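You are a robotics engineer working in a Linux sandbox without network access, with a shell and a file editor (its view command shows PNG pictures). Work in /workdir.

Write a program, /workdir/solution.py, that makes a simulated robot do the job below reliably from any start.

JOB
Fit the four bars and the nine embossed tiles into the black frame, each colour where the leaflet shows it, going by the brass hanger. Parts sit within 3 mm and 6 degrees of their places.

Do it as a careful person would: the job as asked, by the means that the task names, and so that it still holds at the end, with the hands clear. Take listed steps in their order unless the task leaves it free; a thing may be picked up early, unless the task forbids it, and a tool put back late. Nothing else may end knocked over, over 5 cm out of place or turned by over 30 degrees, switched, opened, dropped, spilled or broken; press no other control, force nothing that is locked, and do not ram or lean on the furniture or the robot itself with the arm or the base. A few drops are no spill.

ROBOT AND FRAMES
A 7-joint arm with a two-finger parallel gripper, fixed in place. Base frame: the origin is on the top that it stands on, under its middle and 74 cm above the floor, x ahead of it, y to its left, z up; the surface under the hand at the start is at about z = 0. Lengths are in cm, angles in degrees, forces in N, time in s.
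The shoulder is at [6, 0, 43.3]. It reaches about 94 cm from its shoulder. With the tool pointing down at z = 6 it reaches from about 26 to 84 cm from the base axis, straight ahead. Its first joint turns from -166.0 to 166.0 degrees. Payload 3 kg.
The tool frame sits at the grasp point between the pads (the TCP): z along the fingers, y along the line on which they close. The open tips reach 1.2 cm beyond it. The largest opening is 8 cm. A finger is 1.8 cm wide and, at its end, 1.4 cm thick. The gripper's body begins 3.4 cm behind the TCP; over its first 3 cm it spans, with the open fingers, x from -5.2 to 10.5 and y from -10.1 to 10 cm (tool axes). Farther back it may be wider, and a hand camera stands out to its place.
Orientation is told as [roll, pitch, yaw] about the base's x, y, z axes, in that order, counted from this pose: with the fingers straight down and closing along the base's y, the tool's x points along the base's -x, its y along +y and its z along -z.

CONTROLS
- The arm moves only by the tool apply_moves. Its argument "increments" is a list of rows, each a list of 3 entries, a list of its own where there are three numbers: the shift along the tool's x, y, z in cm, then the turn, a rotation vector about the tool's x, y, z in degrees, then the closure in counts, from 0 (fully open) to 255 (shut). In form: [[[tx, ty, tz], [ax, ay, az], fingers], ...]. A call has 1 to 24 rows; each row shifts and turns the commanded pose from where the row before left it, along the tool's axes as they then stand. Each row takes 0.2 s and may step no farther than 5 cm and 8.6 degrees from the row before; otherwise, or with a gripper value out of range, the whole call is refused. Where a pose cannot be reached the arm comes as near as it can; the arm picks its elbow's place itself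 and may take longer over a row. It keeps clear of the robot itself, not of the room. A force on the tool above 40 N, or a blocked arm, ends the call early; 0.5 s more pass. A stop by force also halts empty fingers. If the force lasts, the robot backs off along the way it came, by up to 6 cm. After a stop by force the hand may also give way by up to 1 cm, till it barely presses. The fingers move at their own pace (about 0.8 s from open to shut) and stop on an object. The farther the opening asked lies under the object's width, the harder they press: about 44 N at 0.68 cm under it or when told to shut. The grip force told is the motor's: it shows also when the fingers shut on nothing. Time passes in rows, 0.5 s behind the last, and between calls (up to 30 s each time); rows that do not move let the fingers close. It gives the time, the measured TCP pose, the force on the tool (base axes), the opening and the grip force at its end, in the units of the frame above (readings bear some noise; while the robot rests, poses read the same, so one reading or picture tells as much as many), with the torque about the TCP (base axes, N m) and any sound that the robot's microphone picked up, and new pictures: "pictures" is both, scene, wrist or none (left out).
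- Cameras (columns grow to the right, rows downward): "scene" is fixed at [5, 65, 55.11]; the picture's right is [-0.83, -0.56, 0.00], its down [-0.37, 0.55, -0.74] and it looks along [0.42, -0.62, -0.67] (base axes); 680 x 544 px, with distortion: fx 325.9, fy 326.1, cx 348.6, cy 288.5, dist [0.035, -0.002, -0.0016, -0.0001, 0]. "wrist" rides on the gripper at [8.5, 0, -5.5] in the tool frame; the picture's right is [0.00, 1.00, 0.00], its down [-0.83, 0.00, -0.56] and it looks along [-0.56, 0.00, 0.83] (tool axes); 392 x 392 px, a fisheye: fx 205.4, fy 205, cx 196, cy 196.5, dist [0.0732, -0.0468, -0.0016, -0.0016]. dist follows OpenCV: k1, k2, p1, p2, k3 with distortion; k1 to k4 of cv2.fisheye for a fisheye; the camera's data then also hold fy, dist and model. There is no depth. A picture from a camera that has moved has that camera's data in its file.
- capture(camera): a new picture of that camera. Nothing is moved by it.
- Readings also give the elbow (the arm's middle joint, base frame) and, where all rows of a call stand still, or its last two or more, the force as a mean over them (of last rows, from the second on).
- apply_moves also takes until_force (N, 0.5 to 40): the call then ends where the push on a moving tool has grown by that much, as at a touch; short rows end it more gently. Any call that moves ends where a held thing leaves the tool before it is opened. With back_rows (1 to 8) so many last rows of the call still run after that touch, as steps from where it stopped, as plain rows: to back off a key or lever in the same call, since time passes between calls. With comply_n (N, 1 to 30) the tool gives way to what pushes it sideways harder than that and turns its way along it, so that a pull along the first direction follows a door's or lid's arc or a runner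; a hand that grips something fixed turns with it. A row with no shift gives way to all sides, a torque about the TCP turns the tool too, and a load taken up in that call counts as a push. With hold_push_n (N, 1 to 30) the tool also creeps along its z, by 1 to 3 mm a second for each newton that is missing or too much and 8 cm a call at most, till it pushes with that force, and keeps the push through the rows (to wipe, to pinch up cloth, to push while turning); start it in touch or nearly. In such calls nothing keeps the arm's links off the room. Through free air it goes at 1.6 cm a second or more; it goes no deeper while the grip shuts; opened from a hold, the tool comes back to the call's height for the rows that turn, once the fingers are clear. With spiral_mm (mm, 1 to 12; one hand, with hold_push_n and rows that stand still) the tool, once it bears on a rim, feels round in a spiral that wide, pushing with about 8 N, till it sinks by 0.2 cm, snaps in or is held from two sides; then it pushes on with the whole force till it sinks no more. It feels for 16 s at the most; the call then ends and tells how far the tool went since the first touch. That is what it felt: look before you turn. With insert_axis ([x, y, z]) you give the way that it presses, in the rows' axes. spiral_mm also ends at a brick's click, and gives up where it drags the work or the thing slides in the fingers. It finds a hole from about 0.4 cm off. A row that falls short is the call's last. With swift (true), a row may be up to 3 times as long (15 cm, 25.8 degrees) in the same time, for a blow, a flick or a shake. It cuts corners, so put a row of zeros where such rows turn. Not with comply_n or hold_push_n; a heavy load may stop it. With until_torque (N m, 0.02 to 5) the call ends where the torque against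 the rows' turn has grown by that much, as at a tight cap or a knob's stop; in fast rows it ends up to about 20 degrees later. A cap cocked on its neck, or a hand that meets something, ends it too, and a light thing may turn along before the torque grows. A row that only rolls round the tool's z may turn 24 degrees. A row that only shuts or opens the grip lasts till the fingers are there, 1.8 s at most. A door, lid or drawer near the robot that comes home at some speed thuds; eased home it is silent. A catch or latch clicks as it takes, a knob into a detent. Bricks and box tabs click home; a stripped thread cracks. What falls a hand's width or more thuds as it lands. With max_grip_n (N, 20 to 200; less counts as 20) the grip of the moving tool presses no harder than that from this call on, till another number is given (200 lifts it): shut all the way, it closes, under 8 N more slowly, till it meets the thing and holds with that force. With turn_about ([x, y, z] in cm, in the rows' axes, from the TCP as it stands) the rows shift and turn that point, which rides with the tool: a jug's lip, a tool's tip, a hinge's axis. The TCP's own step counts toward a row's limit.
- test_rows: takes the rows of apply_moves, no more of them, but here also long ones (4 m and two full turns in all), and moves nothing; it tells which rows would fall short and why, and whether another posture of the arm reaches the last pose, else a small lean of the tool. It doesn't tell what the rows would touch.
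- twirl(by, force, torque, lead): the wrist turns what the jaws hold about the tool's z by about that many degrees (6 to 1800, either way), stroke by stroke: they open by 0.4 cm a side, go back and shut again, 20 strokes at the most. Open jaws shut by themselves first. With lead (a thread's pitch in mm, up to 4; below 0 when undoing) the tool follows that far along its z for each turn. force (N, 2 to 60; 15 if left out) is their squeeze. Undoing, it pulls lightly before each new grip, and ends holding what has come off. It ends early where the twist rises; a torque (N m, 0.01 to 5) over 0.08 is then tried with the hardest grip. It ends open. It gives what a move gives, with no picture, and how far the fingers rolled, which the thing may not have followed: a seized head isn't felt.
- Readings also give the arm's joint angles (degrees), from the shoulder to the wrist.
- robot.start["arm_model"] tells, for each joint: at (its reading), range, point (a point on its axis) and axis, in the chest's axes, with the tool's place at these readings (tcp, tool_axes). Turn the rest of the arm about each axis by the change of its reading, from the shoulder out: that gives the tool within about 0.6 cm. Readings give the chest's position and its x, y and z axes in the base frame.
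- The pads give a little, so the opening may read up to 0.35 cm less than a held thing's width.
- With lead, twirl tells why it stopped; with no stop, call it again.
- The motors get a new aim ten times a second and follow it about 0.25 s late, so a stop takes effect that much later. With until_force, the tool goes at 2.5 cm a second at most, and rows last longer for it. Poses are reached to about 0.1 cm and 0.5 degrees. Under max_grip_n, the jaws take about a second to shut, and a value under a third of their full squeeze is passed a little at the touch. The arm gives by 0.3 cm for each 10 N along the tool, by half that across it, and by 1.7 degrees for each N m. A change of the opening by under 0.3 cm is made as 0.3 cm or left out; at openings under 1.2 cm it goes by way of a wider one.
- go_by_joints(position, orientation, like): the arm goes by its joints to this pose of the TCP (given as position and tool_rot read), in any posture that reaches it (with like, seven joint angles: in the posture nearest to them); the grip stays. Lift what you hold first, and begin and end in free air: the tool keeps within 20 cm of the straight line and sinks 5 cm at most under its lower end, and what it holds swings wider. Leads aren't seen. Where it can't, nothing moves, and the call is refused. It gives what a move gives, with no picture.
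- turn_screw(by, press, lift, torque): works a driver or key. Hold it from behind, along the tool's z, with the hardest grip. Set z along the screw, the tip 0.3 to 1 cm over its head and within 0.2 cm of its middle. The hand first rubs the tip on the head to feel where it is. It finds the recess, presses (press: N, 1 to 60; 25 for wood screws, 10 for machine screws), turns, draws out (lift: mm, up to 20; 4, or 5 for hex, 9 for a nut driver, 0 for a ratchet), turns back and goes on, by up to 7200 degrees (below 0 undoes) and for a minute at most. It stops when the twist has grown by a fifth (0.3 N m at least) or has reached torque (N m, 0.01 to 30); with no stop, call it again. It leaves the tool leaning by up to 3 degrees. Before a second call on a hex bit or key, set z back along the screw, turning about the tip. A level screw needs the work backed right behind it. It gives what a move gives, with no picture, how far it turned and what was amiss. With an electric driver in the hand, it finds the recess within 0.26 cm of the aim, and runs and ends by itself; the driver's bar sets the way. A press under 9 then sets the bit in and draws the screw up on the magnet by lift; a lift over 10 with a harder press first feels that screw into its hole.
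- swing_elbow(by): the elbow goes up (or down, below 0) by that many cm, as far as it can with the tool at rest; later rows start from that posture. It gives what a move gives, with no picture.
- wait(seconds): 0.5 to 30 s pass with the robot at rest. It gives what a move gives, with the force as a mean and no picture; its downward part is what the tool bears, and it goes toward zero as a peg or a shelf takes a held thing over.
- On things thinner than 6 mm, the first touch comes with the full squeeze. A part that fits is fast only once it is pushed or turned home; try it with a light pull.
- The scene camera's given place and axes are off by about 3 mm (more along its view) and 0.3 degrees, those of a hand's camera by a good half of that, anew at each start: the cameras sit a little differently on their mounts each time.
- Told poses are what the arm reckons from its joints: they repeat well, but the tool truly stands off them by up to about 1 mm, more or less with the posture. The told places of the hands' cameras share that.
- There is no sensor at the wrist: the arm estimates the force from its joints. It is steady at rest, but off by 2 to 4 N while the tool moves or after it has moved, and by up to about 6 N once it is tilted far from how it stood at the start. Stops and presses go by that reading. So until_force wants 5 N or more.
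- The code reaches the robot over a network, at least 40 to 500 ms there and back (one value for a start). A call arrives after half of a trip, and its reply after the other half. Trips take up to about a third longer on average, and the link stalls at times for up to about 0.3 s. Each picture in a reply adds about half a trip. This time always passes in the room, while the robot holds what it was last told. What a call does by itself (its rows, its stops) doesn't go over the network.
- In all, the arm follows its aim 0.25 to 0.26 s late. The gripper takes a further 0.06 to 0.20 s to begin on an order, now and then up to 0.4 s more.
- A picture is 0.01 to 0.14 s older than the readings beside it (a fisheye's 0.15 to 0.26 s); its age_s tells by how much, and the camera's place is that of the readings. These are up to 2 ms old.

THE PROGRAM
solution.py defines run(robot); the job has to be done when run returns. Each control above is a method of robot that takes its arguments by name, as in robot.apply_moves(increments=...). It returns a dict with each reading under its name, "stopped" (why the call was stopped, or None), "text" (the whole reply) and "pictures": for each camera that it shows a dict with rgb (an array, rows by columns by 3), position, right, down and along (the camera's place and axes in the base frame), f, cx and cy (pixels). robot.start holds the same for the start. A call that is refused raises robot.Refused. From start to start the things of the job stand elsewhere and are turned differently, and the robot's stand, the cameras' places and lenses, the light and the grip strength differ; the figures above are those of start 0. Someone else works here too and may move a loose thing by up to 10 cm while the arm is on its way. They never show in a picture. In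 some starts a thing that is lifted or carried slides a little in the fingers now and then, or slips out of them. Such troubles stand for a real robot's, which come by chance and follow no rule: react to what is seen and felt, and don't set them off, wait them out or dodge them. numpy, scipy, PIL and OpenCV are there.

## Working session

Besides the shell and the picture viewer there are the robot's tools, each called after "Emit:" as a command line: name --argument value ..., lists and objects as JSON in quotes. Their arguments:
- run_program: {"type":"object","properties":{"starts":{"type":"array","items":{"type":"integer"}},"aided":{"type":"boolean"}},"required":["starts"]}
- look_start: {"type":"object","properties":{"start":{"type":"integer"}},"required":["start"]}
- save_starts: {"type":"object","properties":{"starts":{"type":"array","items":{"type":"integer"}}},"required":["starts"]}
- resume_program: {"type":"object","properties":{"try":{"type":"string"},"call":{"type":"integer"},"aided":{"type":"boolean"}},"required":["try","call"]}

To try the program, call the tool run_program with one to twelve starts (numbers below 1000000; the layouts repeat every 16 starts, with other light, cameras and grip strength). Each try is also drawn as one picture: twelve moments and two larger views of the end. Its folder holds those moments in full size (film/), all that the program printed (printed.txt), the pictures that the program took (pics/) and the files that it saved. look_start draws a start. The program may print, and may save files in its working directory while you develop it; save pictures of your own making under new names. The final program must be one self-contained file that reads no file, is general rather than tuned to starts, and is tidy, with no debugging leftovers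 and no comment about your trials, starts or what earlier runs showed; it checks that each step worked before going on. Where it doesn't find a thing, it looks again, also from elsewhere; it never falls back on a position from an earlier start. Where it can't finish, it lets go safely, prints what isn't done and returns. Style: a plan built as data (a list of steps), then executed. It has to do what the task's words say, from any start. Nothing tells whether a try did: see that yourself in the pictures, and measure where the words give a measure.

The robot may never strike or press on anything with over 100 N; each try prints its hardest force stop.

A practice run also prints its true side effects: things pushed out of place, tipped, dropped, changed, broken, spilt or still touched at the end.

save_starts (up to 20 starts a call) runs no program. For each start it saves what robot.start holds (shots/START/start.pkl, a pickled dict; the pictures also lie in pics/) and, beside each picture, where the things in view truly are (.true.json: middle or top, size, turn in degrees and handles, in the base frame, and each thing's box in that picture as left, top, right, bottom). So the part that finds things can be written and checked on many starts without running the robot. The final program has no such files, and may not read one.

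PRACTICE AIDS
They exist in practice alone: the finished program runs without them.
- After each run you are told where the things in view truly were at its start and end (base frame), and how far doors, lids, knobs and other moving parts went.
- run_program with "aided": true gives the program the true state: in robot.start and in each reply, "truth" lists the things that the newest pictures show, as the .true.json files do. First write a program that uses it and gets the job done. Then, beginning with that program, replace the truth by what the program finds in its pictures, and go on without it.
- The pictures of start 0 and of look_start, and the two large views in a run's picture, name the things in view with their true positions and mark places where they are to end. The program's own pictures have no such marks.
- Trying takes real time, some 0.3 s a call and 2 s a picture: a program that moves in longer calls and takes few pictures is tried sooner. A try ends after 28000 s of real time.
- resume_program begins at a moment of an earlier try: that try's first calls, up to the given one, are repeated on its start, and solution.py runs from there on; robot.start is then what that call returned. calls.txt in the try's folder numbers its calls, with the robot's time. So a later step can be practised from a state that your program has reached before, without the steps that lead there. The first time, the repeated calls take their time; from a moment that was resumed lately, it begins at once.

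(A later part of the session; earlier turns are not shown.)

```bash
cd /workdir; cat src/d_bench.py src/f_plan.py src/g_run.py
```

```text
# ---------------------------------------------------------------- room to move

@dataclass(frozen=True)
class Margins:
    tips: float     # between the fingers, or a part in them, and what lies on the table
    body: float     # between all else


SWINGING = Margins(1.2, 1.4)
TRAVELLING = Margins(0.5, 0.9)
PLANNED = Margins(0.15, 0.9)
RELEASING = Margins(0.15, 0.35)
LEAST = Margins(0.05, 0.35)


class Bench:
    """What is known of the things on the table, and the room that they leave the hand."""

    def __init__(self):
        self.leaflet = Thing("paper", LEAFLET)
        self.frame = Thing("black", FRAME)
        self.parts = [Thing(kind, shape) for kind, shape in [("dark", DARK_BAR), ("pale", PALE_BAR)] * 2]
        self.parts += [Thing(colour, TILE) for colour in COLOURS]
        self.hanger_seen = False
        self.ends = (-np.inf, np.inf)       # the y of the walls to the right and left

    def put_frame(self, T):
        self.frame.pose = T
        for part in self.parts:
            if part.slot is not None:
                part.pose = T @ part.slot

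    @property
    def fitted(self):
        return [part for part in self.parts if part.slot is not None]

    def solids(self, but=None):
        return [(thing.shape, thing.pose) for thing in [self.frame, *self.parts]
                if thing is not but and thing.pose is not None]

    def gap(self, points, but=None):
        """How near the points come to the table and the things that lie on it."""
        nearest = points[:, 2].min()
        for shape, T in self.solids(but):
            local = (points - T[:3, 3]) @ T[:3, :3]
            local = local[((local > shape.low - 1.5) & (local < shape.high + 1.5)).all(1)]
            if len(local):
                nearest = min(nearest, shape.distance(local).min())
        return nearest

    def neighbours(self, part):
        """The loose parts within a hand's reach of a part, nearest first."""
        points = carry(part.pose, part.shape.points)
        gaps = {other: other.shape.distance(carry(inverse(other.pose), points)).min() for other in self.parts
                if other is not part and other.pose is not None and other.slot is None}
        return sorted((other for other in gaps if gaps[other] < 4), key=gaps.get)

    def vacant(self, part, T):
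        """Whether the core of a part at T is mostly outside the things known so far."""
        core = carry(T, grid(np.linspace(-0.7, 0.7, 9) * part.shape.high[0], [0]).reshape(-1, 3))
        return np.mean([self.gap(point[None], part) > 0 for point in core]) > 0.5

    def room(self, points):
        """How near the points come to the walls and the leaflet."""
        nearest = min(points[:, 1].min() - self.ends[0], self.ends[1] - points[:, 1].max())
        if self.leaflet.pose is not None:
            nearest = min(nearest, LEAFLET_BULK.distance(carry(inverse(self.leaflet.pose), points)).min())
        return nearest - 0.4

    def spare(self, tool, opening, held=None, grip=None, margins=PLANNED):
        """The room that the hand, and a part held at grip, have beyond their margins; below 0 means too near."""
        body = carry(tool, HAND_POINTS)
        tips = np.concatenate([carry(T, FINGER.points) for T in finger_poses(tool, opening)])
        if grip is not None:
            tips = np.concatenate([tips, carry(tool @ grip, held.shape.points)])
        everything = np.concatenate([body, tips])
        robot = min(STAND.distance(everything).min(), radii(body).min() - FOOT_RADIUS)
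        berth = min(robot, self.room(everything), self.gap(body, held), body[:, 2].min() - BOARD)
        return min(berth - margins.body, self.gap(tips, held) - margins.tips)

    def clear(self, stops, *hand, least=0.0, margins=PLANNED):
        return all(self.spare(T, *hand, margins=margins) >= least for T in reversed(along(stops, step=2, turn=10)))

    def routes(self, start, goal, *hand):
        """Lists of stops that lead clear of everything to the goal, low and direct ones first."""
        least = max(min(0, *[self.spare(T, *hand, margins=TRAVELLING) for T in (start, goal)]), -0.55)
        least = min(least, self.spare(start, *hand, margins=TRAVELLING)) - 0.05
        ends = np.array([start[2, 3], goal[2, 3]])
        profiles = {tuple(levels) for levels in (ends, [min(ends)] * 2, [max(ends)] * 2)}
        found = []
        for rise, lane, (first, last) in itertools.product((0, 1.5, 5), (None, 33, 29, 38), profiles):
            stops = [moved_to(start, x, first + rise) for x in (None, lane)]
            stops += [moved_to(goal, x, last + rise) for x in (lane, None)] + [goal]
            stops = [T for T, before in zip(stops, [start] + stops) if not np.allclose(T, before)] or [goal]
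            way = along([start, *stops], step=4, turn=20)
            found.append((rise + 0.15 * len(way) + 0.3 * sum(map(cramp, way)), stops))
        for _, stops in sorted(found, key=lambda entry: entry[0]):
            if self.clear([start, *stops], *hand, least=least, margins=TRAVELLING):
                yield stops

    def open_ground(self, ground):
        """Where on the ground a thing may lie: off the robot's stand and the leaflet."""
        points = ground.reshape(-1, 3)
        free = STAND.distance(points * (1, 1, 0) + (0, 0, 8)) > 1
        if self.leaflet.pose is not None:
            ahead, aside, _ = carry(inverse(levelled(self.leaflet.pose)), points).T
            free &= (ahead < -0.5) | (np.abs(aside) > 23 + ahead)
        return free.reshape(ground.shape[:-1])

    def free_spots(self, part, near, views):
        """Poses on level ground with room all round where a part can be set down for a while, nearest first."""
        length, width, half_height = part.shape.high + (1, 1, 0)
        patch = grid(np.linspace(-length, length, 15), np.linspace(-width, width, 7), BOARD).reshape(-1, 3)
        spots = []
        ys = np.arange(self.ends[0] + 20, self.ends[1] - 20, 2)
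        for x, y, yaw in itertools.product(range(26, 40, 2), ys, (0,) if part.shape is TILE else (0, 90)):
            points = carry(pose((x, y, 0), (0, 0, yaw)), patch)
            view = min(views, key=lambda view: abs(view.pose[1, 3] - y))
            pixels = view.project(points)
            wood = sample(view.likeness("wood"), pixels).mean()
            if abs(wood - 0.5) > 0.46 and view.shows(pixels).all() and self.gap(points + (0, 0, 0.8)) > 1.4:
                spots.append(pose((x, y, half_height + (BOARD if wood < 0.5 else 0)), (0, 0, yaw)))
        return sorted(spots, key=lambda T: apart(T, near) + 3 * abs(T[0, 3] - 32))


# ---------------------------------------------------------------- grasps

LOOK_BACK = 6.0      # the hand looks at a part from this far behind its grasp,
LOOK_AFTER = 5.5     # and from this far behind where it has let it go
PLAYS = [(1.4, 2.1), (1.0, 1.4), (0.8, 0.8)]     # how much wider than a part the hand opens, given so much room
SWING_TOLLS = {0: 1.5, -35: 3, 35: 3, -60: 4.5}      # the cost of first swinging the elbow to that swivel
CARRY = {TILE: 4.0, DARK_BAR: 3.0, PALE_BAR: 3.0}     # height of a carried part's underside
ENTRY = [(-0.18, -0.18, -0.3, 1, 1),     # shifts towards the corner, depth, shares of the roll and of the pitch
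         (-0.18, -0.18, 0.21, 1, 1),
         (0.14, -0.18, 0.21, 1, 1),
         (0.19, -0.18, 0.21, 1, 0),
         (0.19, 0.16, 0.21, 1, 0),
         (0.19, 0.24, 0.3, 0, 0)]


@dataclass
class Transfer:
    """A way to take a part and set it down."""
    source: np.ndarray      # the part's pose
    hold: np.ndarray        # the open tool in the part's axes
    grip: np.ndarray        # the part in the shut tool's axes
    goal: np.ndarray        # the part's pose when set down
    opening: float = None
    drop: float = None      # it is let go this far above the goal
    cost: float = None

    @property
    def grasp(self):
        return self.source @ self.hold


def heel(pitch):
    """How far the edge of a leaning finger reaches below the middle of its tip."""
    return 0.95 * np.sin(np.radians(abs(pitch)))


def square_takes(part):
    """Cost, source, hold and grip of each way to put the pads on the sides of a part that lies face up."""
    shape, leans = part.shape, [(0, pitch) for pitch in (0, 10, -10, 19, -19, 26, -26, 31, -31, 36, -36, 42)]
    shifts, depths = (0, 0.8, -0.8), (1.3, 0.7)
    if shape is not TILE:
        leans += itertools.product((8, -8, 15, -15), (0, 10, -10))
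        shifts, depths = shifts + (5.4, -5.4), (0.9,)
    ways = list(itertools.product(leans, shifts, depths))
    if shape is TILE:       # by its raised end, when it has caught on a wall between other tiles
        ways += itertools.product([(0, 19), (0, -19)], (1.2, -1.2), (0.9,))
    for source, ((roll, pitch), shift, depth) in itertools.product(part.pose @ part.turns, ways):
        if depth - heel(pitch) > 0.52:
            hold = backed(tool_pose((shift, 0, shape.high[2] - depth + heel(pitch)), 0, pitch), 1.2)
            cost = 0.1 * abs(pitch) + 0.3 * abs(roll) + 1.5 * np.sqrt(abs(shift)) + 3 * (depths[0] - depth)
            yield cost, source, pose((0, 0, 0.012 * abs(roll)), (roll, 0, 0)) @ hold, inverse(hold)


def turning_takes(part):
    """The same for a tile that is to be turned over: the pads take two upright sides, the fingers aim at its middle."""
    for source, pitch, short in itertools.product(part.pose @ part.turns, (26, -26, 15, -15, 0, 34, 42), (0, 0.8)):
        upright = np.degrees(np.arctan2(source[2, 0], source[2, 2]))
        hold = backed(pose(turn=(0, upright + pitch, 0)) @ TOOL_DOWN, 1.2 + short)
        if abs(source[2, 1]) < 0.4 and TILE.distance(carry(hold, np.array([[0, 0, 1.2]])))[0] < -0.6:
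            yield 0.1 * abs(abs(pitch) - 26) + short, source, hold, inverse(hold)


def rough_takes(part):
    """The same for a tile that no other take suits: the fingers close across it from any side, square to it or not."""
    top = carry(part.pose, TILE.corners)[:, 2].max()
    for yaw, pitch, depth in itertools.product(range(0, 360, 15), (0, 19, -19, 31, -31, 42), (1.3, 1.7)):
        tips = tool_pose((*part.pose[:2, 3], top - depth + heel(pitch)), heading(part.pose) + yaw, pitch)
        hold = inverse(part.pose) @ backed(tips, 1.2)
        skew = np.degrees(np.arccos(min(np.abs(hold[:3, 1]).max(), 1)))
        yield 0.2 * skew + 0.05 * abs(pitch) - depth, part.pose, hold, inverse(hold)


def touching(part, spot, attitude):
    """The poses, one to each side, in which a part that is turned like the attitude touches down on a spot."""
    poses = [spot @ turn @ pose(turn=offsets(attitude)[3:]) for turn in part.turns]
    return [raised(T, part.underside(spot) - part.underside(T)) for T in poses]


def winding(*tools):
    """A cost for turning the wrist from each of these poses to the next, and for nearing its ends."""
    yaws = np.array([yaw_and_lean(T)[0] - azimuth(T) - YAW_MIDDLE for T in tools])
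    return np.abs(np.diff(yaws)).sum() / 200 + np.maximum(np.abs(yaws[1:]) - 135, 0).sum() / 10


def lifted(part, tool, grip):
    """The tool drawn back along its fingers till the part is at carrying height."""
    return backed(tool, max(CARRY[part.shape] - part.underside(tool @ grip), 1.5) / -tool[2, 2])


def hovering(part, goal, grip):
    """The tool with the part at carrying height over its goal."""
    return raised(goal, CARRY[part.shape] - part.underside(goal)) @ inverse(grip)


def ready_pose(bench, grasp):
    """A pose in free air that is turned like a grasp; None if there is none."""
    places = [(x, np.clip(grasp[1, 3] + y, bench.ends[0] + 20, bench.ends[1] - 20), z)
              for y in (0, 10, -10) for x, z in ((36, 16), (36, 21), (40, 21), (32, 16))]
    poses = (pose(place - grasp[:3, 3]) @ grasp for place in places)
    return next((T for T in poses if cramp(T) == 0 and bench.spare(T, FULL_OPENING, margins=SWINGING) > 0), None)


def release_opening(part):
    return part.width + 0.7


def lowest_drop(bench, part, goal, grip, drops=(0.05, 0.3, 0.5, 0.7, 0.9), margins=PLANNED):
    """How far above its goal a part has to be let go for the fingers to clear its neighbours; None if too far."""
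    for drop in drops:
        stops = [raised(goal, drop + height) @ inverse(grip) for height in (6, 0)]
        if bench.clear(stops, release_opening(part), part, margins=margins):
            return drop
    return None


def entry(part, goal, corner):
    """Poses that dip one corner of a part into its place, slide it against the two walls there and level it."""
    roll, pitch = (5, 5) if part.shape is TILE else (14, 1.6)
    x, y = corner
    pivot = part.shape.high * (x, y, -1)
    return [goal @ pose(pivot + (x * ahead, y * aside, RIM - FLOOR - depth))
            @ pose(turn=(-y * roll * rolled, x * pitch * pitched, 0)) @ pose(-pivot)
            for ahead, aside, depth, rolled, pitched in ENTRY]


def rolling(bar, side, turn, bite=0.35):
    """Tool poses that put an edge of the shut fingers on a level bar's top and draw it over to one side."""
    pivot = bar.pose @ spin(90 * side) @ pose((0.6, 0, -0.6))
    hand = pose(turn=(0, -10, 0)) @ pose((0.9, 0, 0)) @ backed(tool_pose((0, 0, 0), turn), 1.2)
    return [pivot @ pose(turn=(0, angle, 0)) @ pose((-bite, 0, 1.2), (0, -angle, 0)) @ hand for angle in range(0, 71, 10)]


def transfers(bench, part, takes, goals, start, shunned):
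    """Ways to bring a part to one of the goals that touch nothing else, best first."""
    queue, openings = [], {}
    for cost, source, hold, grip in takes(part):
        cost += 5 * sum(alike(source @ hold, grasp) for grasp in shunned)
        for goal in [goal @ turn for goal in goals for turn in part.turns]:
            tools = backed(source @ hold, LOOK_BACK), hovering(part, goal, grip)
            if tilt(tools[1] @ TOOL_DOWN) < 46:
                heapq.heappush(queue, (cost + winding(start, *tools) + 0.1 * sum(map(cramp, tools)), len(queue),
                                       Transfer(source, hold, grip, goal)))
    while queue:
        cost, number, way = heapq.heappop(queue)
        if way.drop is not None:
            way.cost = cost
            yield way
            continue
        key, descent = way.grasp.tobytes(), [backed(way.grasp, LOOK_BACK), way.grasp]
        width = np.ptp(carry(way.grip, part.shape.corners)[:, 1])
        if key not in openings:
            openings[key] = next((width + play for play, room in PLAYS if bench.clear(descent, width + room)), None)
        way.opening = openings[key]
        way.drop = way.opening and lowest_drop(bench, part, way.goal, way.grip)
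        if way.drop:
            heapq.heappush(queue, (cost + 2 * way.drop + 2 * (width + 1.4 - way.opening), number, way))

# ---------------------------------------------------------------- the plan

@dataclass
class Step:
    name: str
    skill: Callable         # a method of Job; it raises Failed unless it has seen or felt that it worked
    details: tuple = ()
    vital: bool = True      # the later steps can't be done without it


OPENING = [Step("look over the table", Job.take_stock), Step("read the leaflet", Job.read_leaflet)]
CLOSING = [Step("clear the hand", Job.retire)]


def building_plan(colours, pale_towards_hanger):
    """The leaflet's order: dark bars, pale bars, then the tiles row by row from the hanger's side.

    The places are in the frame's axes, whose x points to the hanger."""
    yaw = 0 if pale_towards_hanger else 90
    plan = [Step(f"fit the {which} {kind} bar", Job.fit, (kind, spin(turn) @ pose((0, side * PITCH / 2, FLOOR + 0.6))))
            for kind, turn in (("dark", yaw - 90), ("pale", yaw)) for which, side in (("first", 1), ("second", -1))]
    for row, column in itertools.product((1, 0, -1), (1, -1, 0)):
        colour, slot = colours[row, column], pose((PITCH * row, PITCH * column, FLOOR + 1.1))
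        plan.append(Step(f"fit the {colour} tile", Job.fit, (colour, slot), vital=False))
    return plan


def attempt(job, step, tries=6):
    """Does a step; after a mishap the hand is freed and the table looked over before anything else is tried."""
    for _ in range(tries):
        try:
            if job.shaken:
                job.recover()
            step.skill(job, *step.details)
            return True
        except (Failed, job.arm.robot.Refused, ValueError) as trouble:
            if not isinstance(trouble, Failed): import traceback; print('CRASH', traceback.format_exc())  # dev
            print(f"Trouble at '{step.name}': {trouble}")
            job.shaken = True
    return False


def execute(job, plan):
    """Does the steps in their order and gives those that are left undone."""
    undone = []
    for number, step in enumerate(plan):
        if not attempt(job, step):
            if step.vital:
                return undone + plan[number:]
            undone.append(step)
    return undone


def run(robot):
    job = Job(robot)
    undone = execute(job, OPENING)
    if not undone:
        plan = building_plan(*job.layout) + [Step("check the panel", Job.inspect, vital=False)]
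        for _ in range(2):
            undone = execute(job, plan)
            if all(part.slot is not None for part in job.bench.parts):
                break
    job.shaken = False
    undone += execute(job, CLOSING)
    missing = [part.name for part in job.bench.parts if part.slot is None]
    if undone:
        print("Not done:", ", ".join(step.name for step in undone))
    if missing:
        print("Not in the frame:", ", ".join(missing))
    if not undone and not missing:
        print("All four bars and nine tiles sit in the frame.")
```

```bash
cd /workdir; sed -n 1,290p src/e_job.py
```

```text
# ---------------------------------------------------------------- skills

class Job:
    def __init__(self, robot):
        self.camera, self.bench = Camera(), Bench()
        self.arm = Arm(robot, self.bench.room)
        self.held = self.grip = self.origin = None
        self.unchecked = None       # a part that was let go in the frame and not yet seen or felt to sit home
        self.shaken = False         # something has gone wrong since the last survey
        self.layout = None
        self.overview, self.surveys = [], 0
        self.shunned = []       # grasps that were tried in vain
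        self.dropped = {}       # for each tile that may have tumbled: the places that it was carried over

    # ------------------------------------------------------------ getting about

    @property
    def hand(self):
        return (self.held.width, self.held, self.grip) if self.held else (max(self.arm.opening, self.arm.asked),)

    def go(self, *stops, **options):
        if not self.arm.move(*stops, **options):
            raise Failed(self.arm.reading["stopped"] or "the arm fell short")

    def look(self, *stops):
        self.go(*stops, rest=3, picture=True)
        return View(self.camera, self.arm.reading["pictures"]["wrist"], self.arm.tool, self.arm.opening)

    def look_round(self, T, height, back):
        """Close pictures of a place from as many of four sides as the hand can get to."""
        routes = (self.any_route(tool_pose((*T[:2, 3], height), yaw) @ pose((back, 0, 0)))
                  for yaw in azimuth(T) + np.array([-70, 5, 80, 155]))
        return [self.look(*stops) for stops in routes if stops]

    def route(self, goal, hand=None, before=(), after=(), slack=0.0, arm=None):
        """Stops that lead clear of everything to the goal, in reach with those before and after; or None."""
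        arm = arm or self.arm
        routes = itertools.islice(self.bench.routes([arm.aim, *before][-1], goal, *(hand or self.hand)), 5)
        return next((stops for stops in routes if arm.reaches([*before, *stops, *after], slack)), None)

    def any_route(self, goal):
        """Stops that lead to the goal, if need be with less margin or after unfolding the arm; or None."""
        stops = self.route(goal) or self.route(goal, slack=0.7)
        if stops is None:
            self.unfold()
        return stops or self.route(goal, slack=0.7)

    def sure_route(self, goal):
        stops = self.any_route(goal)
        if stops is None:
            raise Failed("no clear way for the hand")
        return stops

    def edge_towards(self, goal):
        """Shifts the hand a little towards a goal in free air, or else up or outwards; tells whether it did."""
        arm, here = self.arm, self.arm.aim[:3, 3]
        shifts = np.array([goal[:3, 3] - here, (0, 0, max(20 - here[2], 0)), (here - SHOULDER) * (1, 1, 0)])
        for stop in (pose(3 * unit(shift)) @ arm.aim for shift in shifts if np.linalg.norm(shift) > 2):
            if self.bench.clear([arm.aim, stop], *self.hand, margins=LEAST) and arm.at_ease([stop], 1.3):
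                return arm.move(stop, step=1)
        return False

    def swing(self, goals, swivel=0):
        """Takes the hand up to one of the goals in free air and the arm into a plain posture; tells whether it did."""
        arm = self.arm

        def passable(T):
            return self.bench.spare(T, *self.hand, margins=SWINGING) >= least

        for edged in range(6):
            if edged and not self.edge_towards(goals[0]):
                break
            least = min(self.bench.spare(arm.aim, *self.hand, margins=SWINGING) - 0.1, 0)
            if any(arm.swing(T, swivel, passable) for T in goals):
                note("unfolded", edged, swivel, offsets(arm.aim @ TOOL_DOWN).round(), np.round(arm.posture))  # dev
                return True
        note("not unfolded", np.round(arm.posture))  # dev
        return False

    def unfold(self, near=None):
        """Swings the hand upright over the middle of the table, about as far to the side as it is, or as a pose is."""
        near = self.arm.aim if near is None else near
        y = np.clip(near[1, 3], self.bench.ends[0] + 28, self.bench.ends[1] - 28)
        return self.swing([tool_pose((x, y, z), yaw) for x, z in ((38, 19), (37, 24), (33, 17))
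                           for yaw in (np.clip(yaw_and_lean(near)[0], -45, 180), 60, 0)])

    def take_stance(self, T, swivel):
        return self.swing([T], swivel) or any(self.unfold(near) and self.swing([T], swivel) for near in (None, T))

    def back_off(self):
        """Lets go and draws the hand up."""
        if self.arm.asked == 0 and self.arm.opening > 0.5:
            self.arm.grip(min(self.arm.opening + 0.8, FULL_OPENING))
        self.held = self.grip = None
        self.arm.move(backed(self.arm.aim, max(8 - self.arm.aim[2, 3], 0)), step=2)

    # ------------------------------------------------------------ looking

    def take_stock(self):
        """Looks over the whole table and finds the leaflet, the frame and the loose parts."""
        self.survey()
        leaflet = self.bench.leaflet
        if leaflet.pose is None:
            self.camera.balance(self.overview)
            self.bench.ends = table_ends(self.overview)
            note("ends", self.bench.ends)  # dev
        found = find_leaflet(leaflet, self.overview)
        leaflet.pose = leaflet.pose if found is None else found
        if leaflet.pose is None:
            raise Failed("the leaflet is not in sight")
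        self.find_frame()
        self.find_parts()

    def survey(self):
        """Pictures of the whole table from above; each survey takes them from other places than the last."""
        shift, yaw = ((0, 0), (-6, 20), (6, -20))[self.surveys % 3]
        self.surveys += 1
        right, left = self.bench.ends
        places = [tool_pose((x, np.clip(y + shift, right + 17, left - 17), 25), yaw, 12)
                  for x, y in ((35, -8), (35, 12), (32, 34), (28, 54))]
        if self.arm.aim[1, 3] > 23:
            places.reverse()
        self.arm.asked = FULL_OPENING
        if self.bench.leaflet.pose is None:
            self.go(raised(self.arm.aim, max(29 - self.arm.aim[2, 3], 1)))
            self.overview = [self.look(place) for place in places]
        else:
            self.overview = [self.look(*self.sure_route(place)) for place in places]

    def find_frame(self):
        """Finds the frame in the survey; where it is new there, studies it for its hanger and the camera's error."""
        bench, frame = self.bench, self.bench.frame
        guesses = [guess for _, guess in sweep(frame, self.overview, bench.open_ground)[:3]]
        if frame.pose is not None:
            guesses = [frame.pose] + [frame.turned_like(guess, frame.pose) for guess in guesses]
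        fits = [fit_edges(FRAME_WALLS, guess, self.overview, guess, FRAME_SPREAD, (), (5, 3, 2), bench.fitted)
                for guess in guesses]
        T, support = max(fits, key=lambda fit: fit[1], default=(None, 0))
        note("frame in survey", np.array([fit[1] for fit in fits]))  # dev
        if support < 0.6:
            raise Failed("the frame is not in sight")
        if bench.hanger_seen and apart(T, frame.pose) < 0.6 and abs(wrap(heading(T) - heading(frame.pose))) < 3:
            return
        bench.hanger_seen = False
        bench.put_frame(T)
        views = self.look_round(T, 11, -2.5)
        if len(views) < 2:
            raise Failed("the frame can't be seen from all round")
        T, support = fit_edges(FRAME_WALLS, T, views, moved_to(levelled(T), z=0), FRAME_SPREAD, (),
                               (8, 5, 3, 2, 1.5), bench.fitted, (0.2,) * 3 + (0.25,) * 3)
        turn = hanger_turn(T, views)
        note("frame", len(views), offsets(T), support, self.camera.error)  # dev
        if support < 0.72 or turn is None:
            raise Failed("the frame's hanger is not in sight")
        bench.hanger_seen = True
        bench.put_frame(T @ turn)

    def find_parts(self):
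        """Finds the loose parts in the survey, those of plain colours first."""
        bench = self.bench
        loose = sorted((part for part in bench.parts if part.slot is None), key=lambda part: part.kind not in HUES)
        for part in loose:
            part.pose = None
        rough = {}
        record('survey', views=self.overview, frame=bench.frame.pose, leaflet=bench.leaflet.pose, slots=[p.slot for p in bench.parts])  # dev
        for part in loose:
            if part.kind not in rough:
                rough[part.kind] = sweep(part, self.overview, bench.open_ground, self.dropped.get(part, ()))
            lift = 1.05 if part.shape is TILE else 0        # it may lie on fitted tiles
            guesses = ((contrast, T) for contrast, T in rough[part.kind] if bench.vacant(part, raised(T, lift)))
            sightings, sighter = [], sight_tumbled if part in self.dropped else sight_lying
            for contrast, guess in itertools.islice(guesses, 4):
                seen = sighter(part, self.overview, guess, np.array(LOOSE_SPREAD[part.shape]), bench.solids())
                if bench.vacant(part, seen.pose) and contrast * seen.grade > (0.1 if part.shape is TILE else 0.06):
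                    sightings.append(Sighting(seen.pose, contrast * seen.grade))
            part.pose = best_of(sightings).pose
            note(part.name, part.pose is not None and offsets(part.pose), np.array([f.grade for f in sightings]))  # dev

    def read_leaflet(self):
        T = self.bench.leaflet.pose
        for ahead, aside, pitch in ((-6, -15, -10), (-8, -12, 0), (-4, -18, -15)):
            stops = self.any_route(levelled(T) @ tool_pose((ahead, aside, 17.5), 0, pitch))
            self.layout = stops and read_leaflet(T, self.look(*stops))
            if self.layout:
                return
        raise Failed("the leaflet can't be read")

    def see_frame(self, view):
        """Brings the frame's pose up to date from a close picture."""
        frame, fitted = self.bench.frame, self.bench.fitted
        flat = moved_to(levelled(frame.pose), z=0)
        loose = [(part.shape, part.pose) for part in self.bench.parts if part.slot is None and part.pose is not None]
        record('frame', view=view, flat=flat, solids=self.bench.solids(frame))  # dev
        fits = [fit_edges(FRAME_WALLS, flat, [view], flat, FRAME_SPREAD, loose, reaches, fitted)
                for reaches in ((3, 2, 1.5), (7, 5, 3, 2, 1.5))]
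        if all(support < 0.85 for _, support in fits):      # it may have been nudged
            fits += [fit_edges(FRAME_WALLS, start, [view], flat, FRAME_SPREAD, loose, (4, 3, 2, 1.5), fitted)
                     for start in flat @ pose(0.45 * np.array([(1, 0, 0), (-1, 0, 0), (0, 1, 0), (0, -1, 0)]))]
        T, support = max(fits, key=lambda fit: fit[1])
        note("  frame", offsets(inverse(frame.pose) @ T), support)  # dev
        if support < 0.66:
            raise Failed("the frame is not where it was")
        self.bench.put_frame(T)

    def see_grip(self, view):
        """Measures how the part lies in the fingers."""
        part, solids = self.held, self.bench.solids(self.held)
        model = Thing("grey", TILE) if part.kind == "silver" else part      # held, its face mirrors the dark hand
        guess, spread = view.tool @ self.grip, np.array(HELD_SPREAD)
        record('grip', view=view, part=part, guess=guess, solids=solids)  # dev
        sightings = [sight(model, [view], guess, guess, spread * (0.3, 1, 0.3, 1, 0.3, 1), solids)]
        for wider, favour in ((1, 0.85), ((2.5, 1, 2, 1, 2.5, 1), 0.75)):      # it may have slid, a little or a lot
            slid = sight_near(model, [view], guess, spread * wider, solids)
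            oddness = np.sum((offsets(inverse(guess) @ slid.pose)[::2] / (1.5, 1.5, 20)) ** 2)
            sightings.append(Sighting(slid.pose, favour * slid.grade / (1 + oddness ** 2)))
        seen = best_of(sightings)
        note("  grip", offsets(inverse(guess) @ seen.pose), np.array([s.grade for s in sightings]))  # dev
        if seen.grade < 0.12:
            raise Failed(f"the {part.name} is not seen in the fingers")
        part.pose, self.grip = seen.pose, inverse(view.tool) @ seen.pose

    def examine(self, part):
        """Looks at a tile from all round, to tell how it lies and which of its two faces is the embossed one."""
        self.arm.asked = FULL_OPENING
        place, solids = moved_to(part.pose, x=max(part.pose[0, 3], 31)), self.bench.solids(part)
        views = self.look_round(place, 9, 2)
        if len(views) < 3:
            views += self.look_round(pose((3, 0, 0)) @ place, 12, 0)
        if views:
            record('round', views=views, part=part, guess=part.pose, solids=solids, tag='')  # dev
            seen = sight_tumbled(part, views, part.pose, np.array(LOOSE_SPREAD[TILE]), solids)
            if seen.grade < 0.15:
                raise Failed(f"the {part.name} is not where it was")
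            part.pose = max(seen.pose, seen.pose @ FLIPPED, key=lambda T: embossing(T, views, solids))
            note("examined", part.name, len(views), offsets(part.pose), tilt(part.pose), seen.grade, [round(1000 * embossing(T, views, solids)) for T in (seen.pose, seen.pose @ FLIPPED)])  # dev

    def looks_seated(self, part, view):
        """Whether a fitted part plainly sits home, and not with an edge caught on a wall."""
        place, solids = self.bench.frame.pose @ part.slot, self.bench.solids(part)
        record('seat', view=view, part=part, place=place, solids=solids)  # dev
        T, support = fit_edges(part.shape, place, [view], place, SEATED_SPREAD, solids, (4, 3, 2, 1.5))
        off = inverse(place) @ T
        highest = carry(off, part.shape.corners)[:, 2].max() - part.shape.high[2]
        seated = support > 0.5 and np.abs(off[:2, 3]).max() < 0.27
        note("  seat", part.name, offsets(off), support, highest)  # dev
        if part.shape is not TILE:
            return seated and highest < 0.45
        home = sight(part, [view], place, place, np.multiply(SEATED_SPREAD, (1, 1, 0.1, 0.2, 0.2, 1)), solids)
        spread = np.multiply(SEATED_SPREAD, (1.5, 1.5, 0.2, 0.7, 0.7, 1))
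        caught = best_of(sight(part, [view], guess, guess, spread, solids)
                         for guess in (place @ turn @ ON_EDGE for turn in part.turns))
        note("  home or caught", home.grade, caught.grade)  # dev
        return seated and highest < 0.3 and caught.grade < 0.85 * home.grade

    # ------------------------------------------------------------ handling

    def approach(self, arm, part, way, known):
        """The stops up to a part, if the arm can follow them and the whole transfer after them; else None."""
        lift, release = lifted(part, way.grasp, way.grip), raised(way.goal, way.drop) @ inverse(way.grip)
        key = np.r_[arm.posture, way.grasp.ravel()].tobytes()
        if key not in known:
            known[key] = self.route(backed(way.grasp, LOOK_BACK), (max(self.arm.opening, way.opening),),
                                    after=[way.grasp, lift], arm=arm)
        return known[key] and self.route(hovering(part, way.goal, way.grip), (part.width, part, way.grip), [
            *known[key], way.grasp, lift], [release, backed(release, LOOK_AFTER)], arm=arm) and known[key]

    def choose(self, part, takes, goals):
        """The best way to bring a part to one of the goals, and the stops up to the part; or None twice.

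        Where the joints are the hindrance, the arm swings into a better posture for it."""
        arm, known, stances, swings = self.arm, {}, {}, 0
        tolls = {None: 2 * arm.twisted, **SWING_TOLLS}
        ways = itertools.islice(transfers(self.bench, part, takes, goals, arm.aim, self.shunned), 240)
        streams = itertools.tee(ways, len(tolls))
        options = [zip(stream, itertools.repeat(swivel)) for stream, swivel in zip(streams, tolls)]
        for way, swivel in heapq.merge(*options, key=lambda option: option[0].cost + tolls[option[1]]):
            if swivel is not None:
                key = way.grasp.tobytes(), swivel
                if key not in stances:
                    ready = ready_pose(self.bench, way.grasp)
                    stances[key] = ready is not None and arm.imagined(ready, swivel)
                if swings > 3 or not stances[key] or not self.approach(stances[key], part, way, known):
                    continue
                swings += 1
                self.take_stance(stances[key].aim, swivel)
                stances[key] = None
            if stops := self.approach(arm, part, way, known):
                return way, stops
        return None, None
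```

```bash
cd /workdir; sed -n 290,560p src/e_job.py
```

```text
        return None, None

    def pick(self, part, goals, takes=square_takes):
        """Takes a part in a way that suits one of the goals and gives that goal; None if there is no such way."""
        arm, bench = self.arm, self.bench
        for _ in range(4):
            way, approach = self.choose(part, takes, goals())
            if way is None:
                return None
            note(part.name, offsets(way.hold @ TOOL_DOWN), way.opening, way.drop, arm.reading["time_s"])  # dev
            self.shunned.append(way.grasp)
            arm.asked = way.opening
            view = self.look(*approach)
            self.shunned.pop()
            spread = np.multiply(LOOSE_SPREAD[part.shape], 0.15 if part.tumbled else (0.6, 0.6, 0.6, 0.8, 0.8, 0.6))
            record('close', view=view, part=part, guess=way.source, solids=bench.solids(part))  # dev
            seen = (sight_near if part.tumbled else sight_lying)(part, [view], way.source, spread, bench.solids(part))
            note("  seen", offsets(inverse(way.source) @ seen.pose), tilt(seen.pose), seen.grade, np.round(arm.reading["joint angles"]))  # dev
            if seen.grade < 0.2 or apart(seen.pose, way.source) > 1.2:
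                raise Failed(f"the {part.name} is not where it was")
            part.pose = self.origin = seen.pose
            grasp = seen.pose @ way.hold
            lift = lifted(part, grasp, way.grip)
            if (bench.clear([arm.aim, backed(grasp, 3.5), grasp], way.opening, margins=LEAST)
                    and arm.reaches([grasp, lift], 1.0)):
                break
        else:
            return None
        self.shunned.append(grasp)
        self.go(backed(grasp, 3.5))
        if not arm.move(grasp, step=0.5, until_force=8) and apart(arm.tool, grasp) > 0.35:
            raise Failed(f"the fingers met something on their way to the {part.name}")
        arm.grip(0)
        if not (arm.opening > 1.5 if takes is rough_takes else arm.holds(part)):
            raise Failed(f"the fingers missed the {part.name}")
        self.shunned.pop()
        self.held, self.grip, part.pose = part, inverse(arm.aim) @ grasp @ way.grip, None
        self.go(lift, step=1.5)
        return way.goal

    def shift(self, part, takes=square_takes, attitude=None):
        """Moves a loose part to free ground, where it is easier to take and in no one's way; tells whether it did.

        With an attitude, it is let go turned like that instead of flat."""
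        def goals():
            spots = self.bench.free_spots(part, part.pose, self.overview)
            if attitude is None:
                return spots[:9:4]
            return [T for spot in spots[:29:7] for T in touching(part, spot, attitude)]

        note("staging", part.name, takes.__name__)  # dev
        spot = self.pick(part, goals, takes)
        if spot is not None:
            self.set_down([spot])
        return spot is not None

    def free(self, part):
        """Gets a tile out of a tight place, with no care for how it comes to lie; tells whether it did."""
        if part.shape is not TILE or not self.shift(part, rough_takes, part.pose):
            return False
        self.dropped[part] = [part.pose[:2, 3]]
        return True

    def roll(self, bar, side, bite=0.35, press=0.25):
        """Rolls a bar on to its next face with a fingertip; tells whether there was room for that."""
        arm = self.arm
        for turn in (0, 180):
            arc = rolling(bar, side, turn, bite)
            stops = (tilt(bar.pose) < 1.5 and self.bench.clear([raised(arc[0], 4), *arc], 0, bar)
                     and self.route(raised(arc[0], 4), after=arc, slack=0.5))
            if stops:
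                arm.asked = 0
                self.go(*stops, raised(arc[0], 0.8), rest=3)
                arm.move(raised(arc[0], -0.4), step=0.1, until_force=5)
                lower = arm.aim[2, 3] - arc[0][2, 3] - press
                note("  rolling", lower, np.array(arm.reading["wrist_force"]))  # dev
                arm.move(*[raised(T, lower) for T in arc[1:]], step=0.12, until_force=20)
                note("  rolled", np.array(arm.reading["wrist_force"]), arm.reading["stopped"])  # dev
                self.go(raised(arm.aim, 4), step=1)
                return True
        return False

    def turn_up(self, part):
        """Lays a tile that has tumbled face up again: it is let go so far tipped that it rolls on to the next face."""
        for _ in range(5):
            self.examine(part)
            if not part.tumbled:
                del self.dropped[part]
                return
            slope = 40 if tilt(part.pose) < 135 else 112
            if not (self.shift(part, turning_takes, pose(turn=(0, slope, 0))) or self.free(part)):
                break
        raise Failed(f"the {part.name} can't be turned face up")

    def insert(self, slot):
        """Eases the held part into its place in the frame and lets go."""
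        arm, part, bench = self.arm, self.held, self.bench
        aside = pose((2.2 if part.shape is DARK_BAR else 0, 0, 0))      # so that its end shows against the floor
        for attempt in range(4):
            view = self.look(*self.sure_route(hovering(part, bench.frame.pose @ slot @ aside, self.grip)))
            self.see_grip(view)
            self.see_frame(view)
            goal = bench.frame.pose @ slot
            drop = (lowest_drop(bench, part, goal, self.grip, np.arange(0.1, 1.05, 0.1), RELEASING)
                    or lowest_drop(bench, part, goal, self.grip, [1.0], LEAST))
            if drop is None:
                raise Failed(f"the {part.name} lies askew in the fingers")
            went_in = self.ease_in(goal, drop, attempt)
            if not arm.holds(part):
                raise Failed(f"the {part.name} has left the fingers")
            if went_in:
                arm.grip(release_opening(part))
                self.held = self.grip = None
                part.slot, part.pose, self.unchecked = slot, goal, part
                return
            self.go(raised(arm.aim, 1.5), step=0.7)
        raise Failed(f"the {part.name} does not go in")

    def ease_in(self, goal, drop, attempt):
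        """One try to get the held part down to where it is let go; each try leads with another corner."""
        arm, part = self.arm, self.held
        push = np.array([1, 1]) * (-1 if part.shape is TILE else 1)      # bars and tiles nudge the frame opposite ways
        corners = sorted(itertools.product((1, -1), repeat=2), key=lambda corner: -push @ goal[:2, :2] @ corner)
        for corner in corners[attempt:] + corners[:attempt]:
            stops = [T @ inverse(self.grip) for T in entry(part, goal, corner)]
            stops = [moved_to(stops[0], z=arm.aim[2, 3] + 0.2), *stops]
            if (self.bench.clear([arm.aim, *stops], part.width, part, least=-0.05, margins=LEAST)
                    and arm.reaches(stops, 1.2)):
                break
        else:
            corner = None  # dev
            stops = [raised(goal, RIM - FLOOR + height) @ inverse(self.grip) for height in (1, 0.3)]
        self.go(*stops[:2], step=1)
        if not all(arm.move(stop, step=0.15, turn=3, until_force=12) for stop in stops[2:]):
            note("  entry stopped", corner, np.array(arm.reading["wrist_force"]))  # dev
            return False
        bottom = moved_to(stops[-1], z=(raised(goal, drop) @ inverse(self.grip))[2, 3])
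        for sways in ((), (0, -0.12, 0.12, -0.2, 0.2, 0)):
            arm.move(*[raised(arm.aim, -0.12) @ pose((sway, 0, 0)) for sway in sways], step=0.05)
            arm.move(bottom, step=0.15, until_force=5)
            left = arm.tool[2, 3] - bottom[2, 3]
            note("  in", corner, drop, left, np.array(arm.reading["wrist_force"]))  # dev
            if left < (0.15 if part.shape is TILE else 0.3):
                return True
            if not arm.holds(part):
                break
        return False

    def set_down(self, spots):
        """Puts the held part down on the first of the spots that the hand can get to."""
        arm, part = self.arm, self.held
        now, floor = arm.aim @ self.grip, -0.3
        for goal in [part.turned_like(spot, now) @ turn for turn in part.turns for spot in spots]:
            drop = lowest_drop(self.bench, part, goal, self.grip, (0.05, 0.3, 0.5), LEAST)
            stops = drop and self.route(hovering(part, goal, self.grip), after=[goal @ inverse(self.grip)], slack=0.5)
            if stops:
                self.go(*stops)
                floor = part.underside(goal) + drop - 0.3
                break
        note("set down", offsets(arm.aim @ self.grip))  # dev
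        arm.move(raised(arm.aim, floor - part.underside(arm.aim @ self.grip)), step=0.3, until_force=5)
        part.pose = arm.tool @ self.grip
        self.back_off()

    def let_go(self):
        """Puts down what the fingers still hold, on free ground or where it came from, and draws the hand up."""
        part = self.held
        if part:
            if part.shape is TILE:
                self.dropped[part] = np.linspace(self.origin[:2, 3], self.arm.aim[:2, 3], 9)
            self.arm.move(rest=3)
            if self.arm.opening > 0.5:
                self.arm.move(lifted(part, self.arm.aim, self.grip), step=1.5)
            if self.arm.opening > 0.5:
                self.set_down([*self.bench.free_spots(part, self.arm.aim, self.overview)[:12:3], self.origin])
        self.back_off()

    def feels_seated(self, part, slot):
        """Presses a part down with the shut fingers and tells whether its top is then as high as it should be."""
        arm = self.arm
        for shift in (0,) if part.shape is TILE else (-PITCH, PITCH):
            top = self.bench.frame.pose @ slot @ pose((shift, 0, part.shape.high[2]))
            tips = (top @ tool_pose((0, 0, 0), yaw, pitch) for pitch in (0, 15, -15) for yaw in range(0, 360, 90))
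            arm.asked = 0
            for tip in tips:
                touch = backed(tip, 0.8)
                stops = self.bench.spare(touch, 0, part) > 0 and self.route(backed(tip, 5.5), after=[touch], slack=0.7)
                if stops:
                    break
            else:
                raise Failed(f"the {part.name} can't be reached")
            self.go(*stops, rest=3)
            arm.move(backed(tip, 0.6), step=0.2, until_force=10)
            proud = carry(arm.tool, grid([-0.95, 0.95], [0], 1.2))[..., 2].min() - top[2, 3]
            note("  press", part.name, proud)  # dev
            self.back_off()
            if abs(proud) > 0.3:
                return False
        return True

    def confirm(self, part, views):
        """Makes sure, by sight or else by touch, that a fitted part sits home; if not, it counts as loose again."""
        if not any(self.looks_seated(part, view) for view in views) and not self.feels_seated(part, part.slot):
            part.slot = None
            raise Failed(f"the {part.name} does not sit in its place")
        self.unchecked = None

    # ------------------------------------------------------------ the steps

    def fit(self, kind, slot):
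        """Fits a part of this kind at this pose in the frame's axes."""
        bench = self.bench
        for part in bench.fitted:
            if apart(part.slot, slot) < 0.5:
                if part is self.unchecked:
                    self.confirm(part, [])
                return
        parts = [part for part in bench.parts if part.kind == kind and part.slot is None and part.pose is not None]
        if not parts:
            raise Failed("the part is not in sight")
        place = bench.frame.pose @ slot
        part = min(parts, key=lambda part: apart(part.pose, place))
        if part in self.dropped:
            self.turn_up(part)
        off = np.abs(offsets(inverse(place) @ part.turned_like(part.pose, place)))
        if (off < (0.5, 0.5, 0.5, 12, 12, 7)).all() and self.feels_seated(part, slot):      # it fell into its place
            part.slot, part.pose = slot, place
            return
        movable = [part, *bench.neighbours(part)[:2]]
        while (goal := self.pick(part, lambda: [bench.frame.pose @ slot])) is None:
            shifted = next((other for other in movable if self.shift(other)), None)
            if shifted is None:
                self.shunned.clear()
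                self.free(part)
                raise Failed(f"the {part.name} could not be taken where it lay")
            movable = [] if shifted is part else [other for other in movable if other is not shifted]
        self.insert(inverse(bench.frame.pose) @ goal)
        self.shunned.clear()
        view = self.look(backed(self.arm.aim, LOOK_AFTER))
        self.see_frame(view)
        self.confirm(part, [view])

    def inspect(self):
        """Checks from two sides that every tile still sits in its place."""
        T, views = self.bench.frame.pose, []
        self.arm.asked = FULL_OPENING
        for yaw in azimuth(T) + np.array([0, 90]):
            views.append(self.look(*self.sure_route(tool_pose((*T[:2, 3], 12), yaw) @ pose((-2.5, 0, 0)))))
            self.see_frame(views[-1])
        for part in self.bench.parts:
            if part.shape is TILE and part.slot is not None:
                self.confirm(part, views)

    def recover(self):
        self.let_go()
        self.take_stock()
        self.shaken = False

    def retire(self):
        """Leaves the hand empty and well clear of everything."""
        self.let_go()
        if self.arm.aim[2, 3] < 18 and not self.unfold():
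            raise Failed("no clear way for the hand")
```

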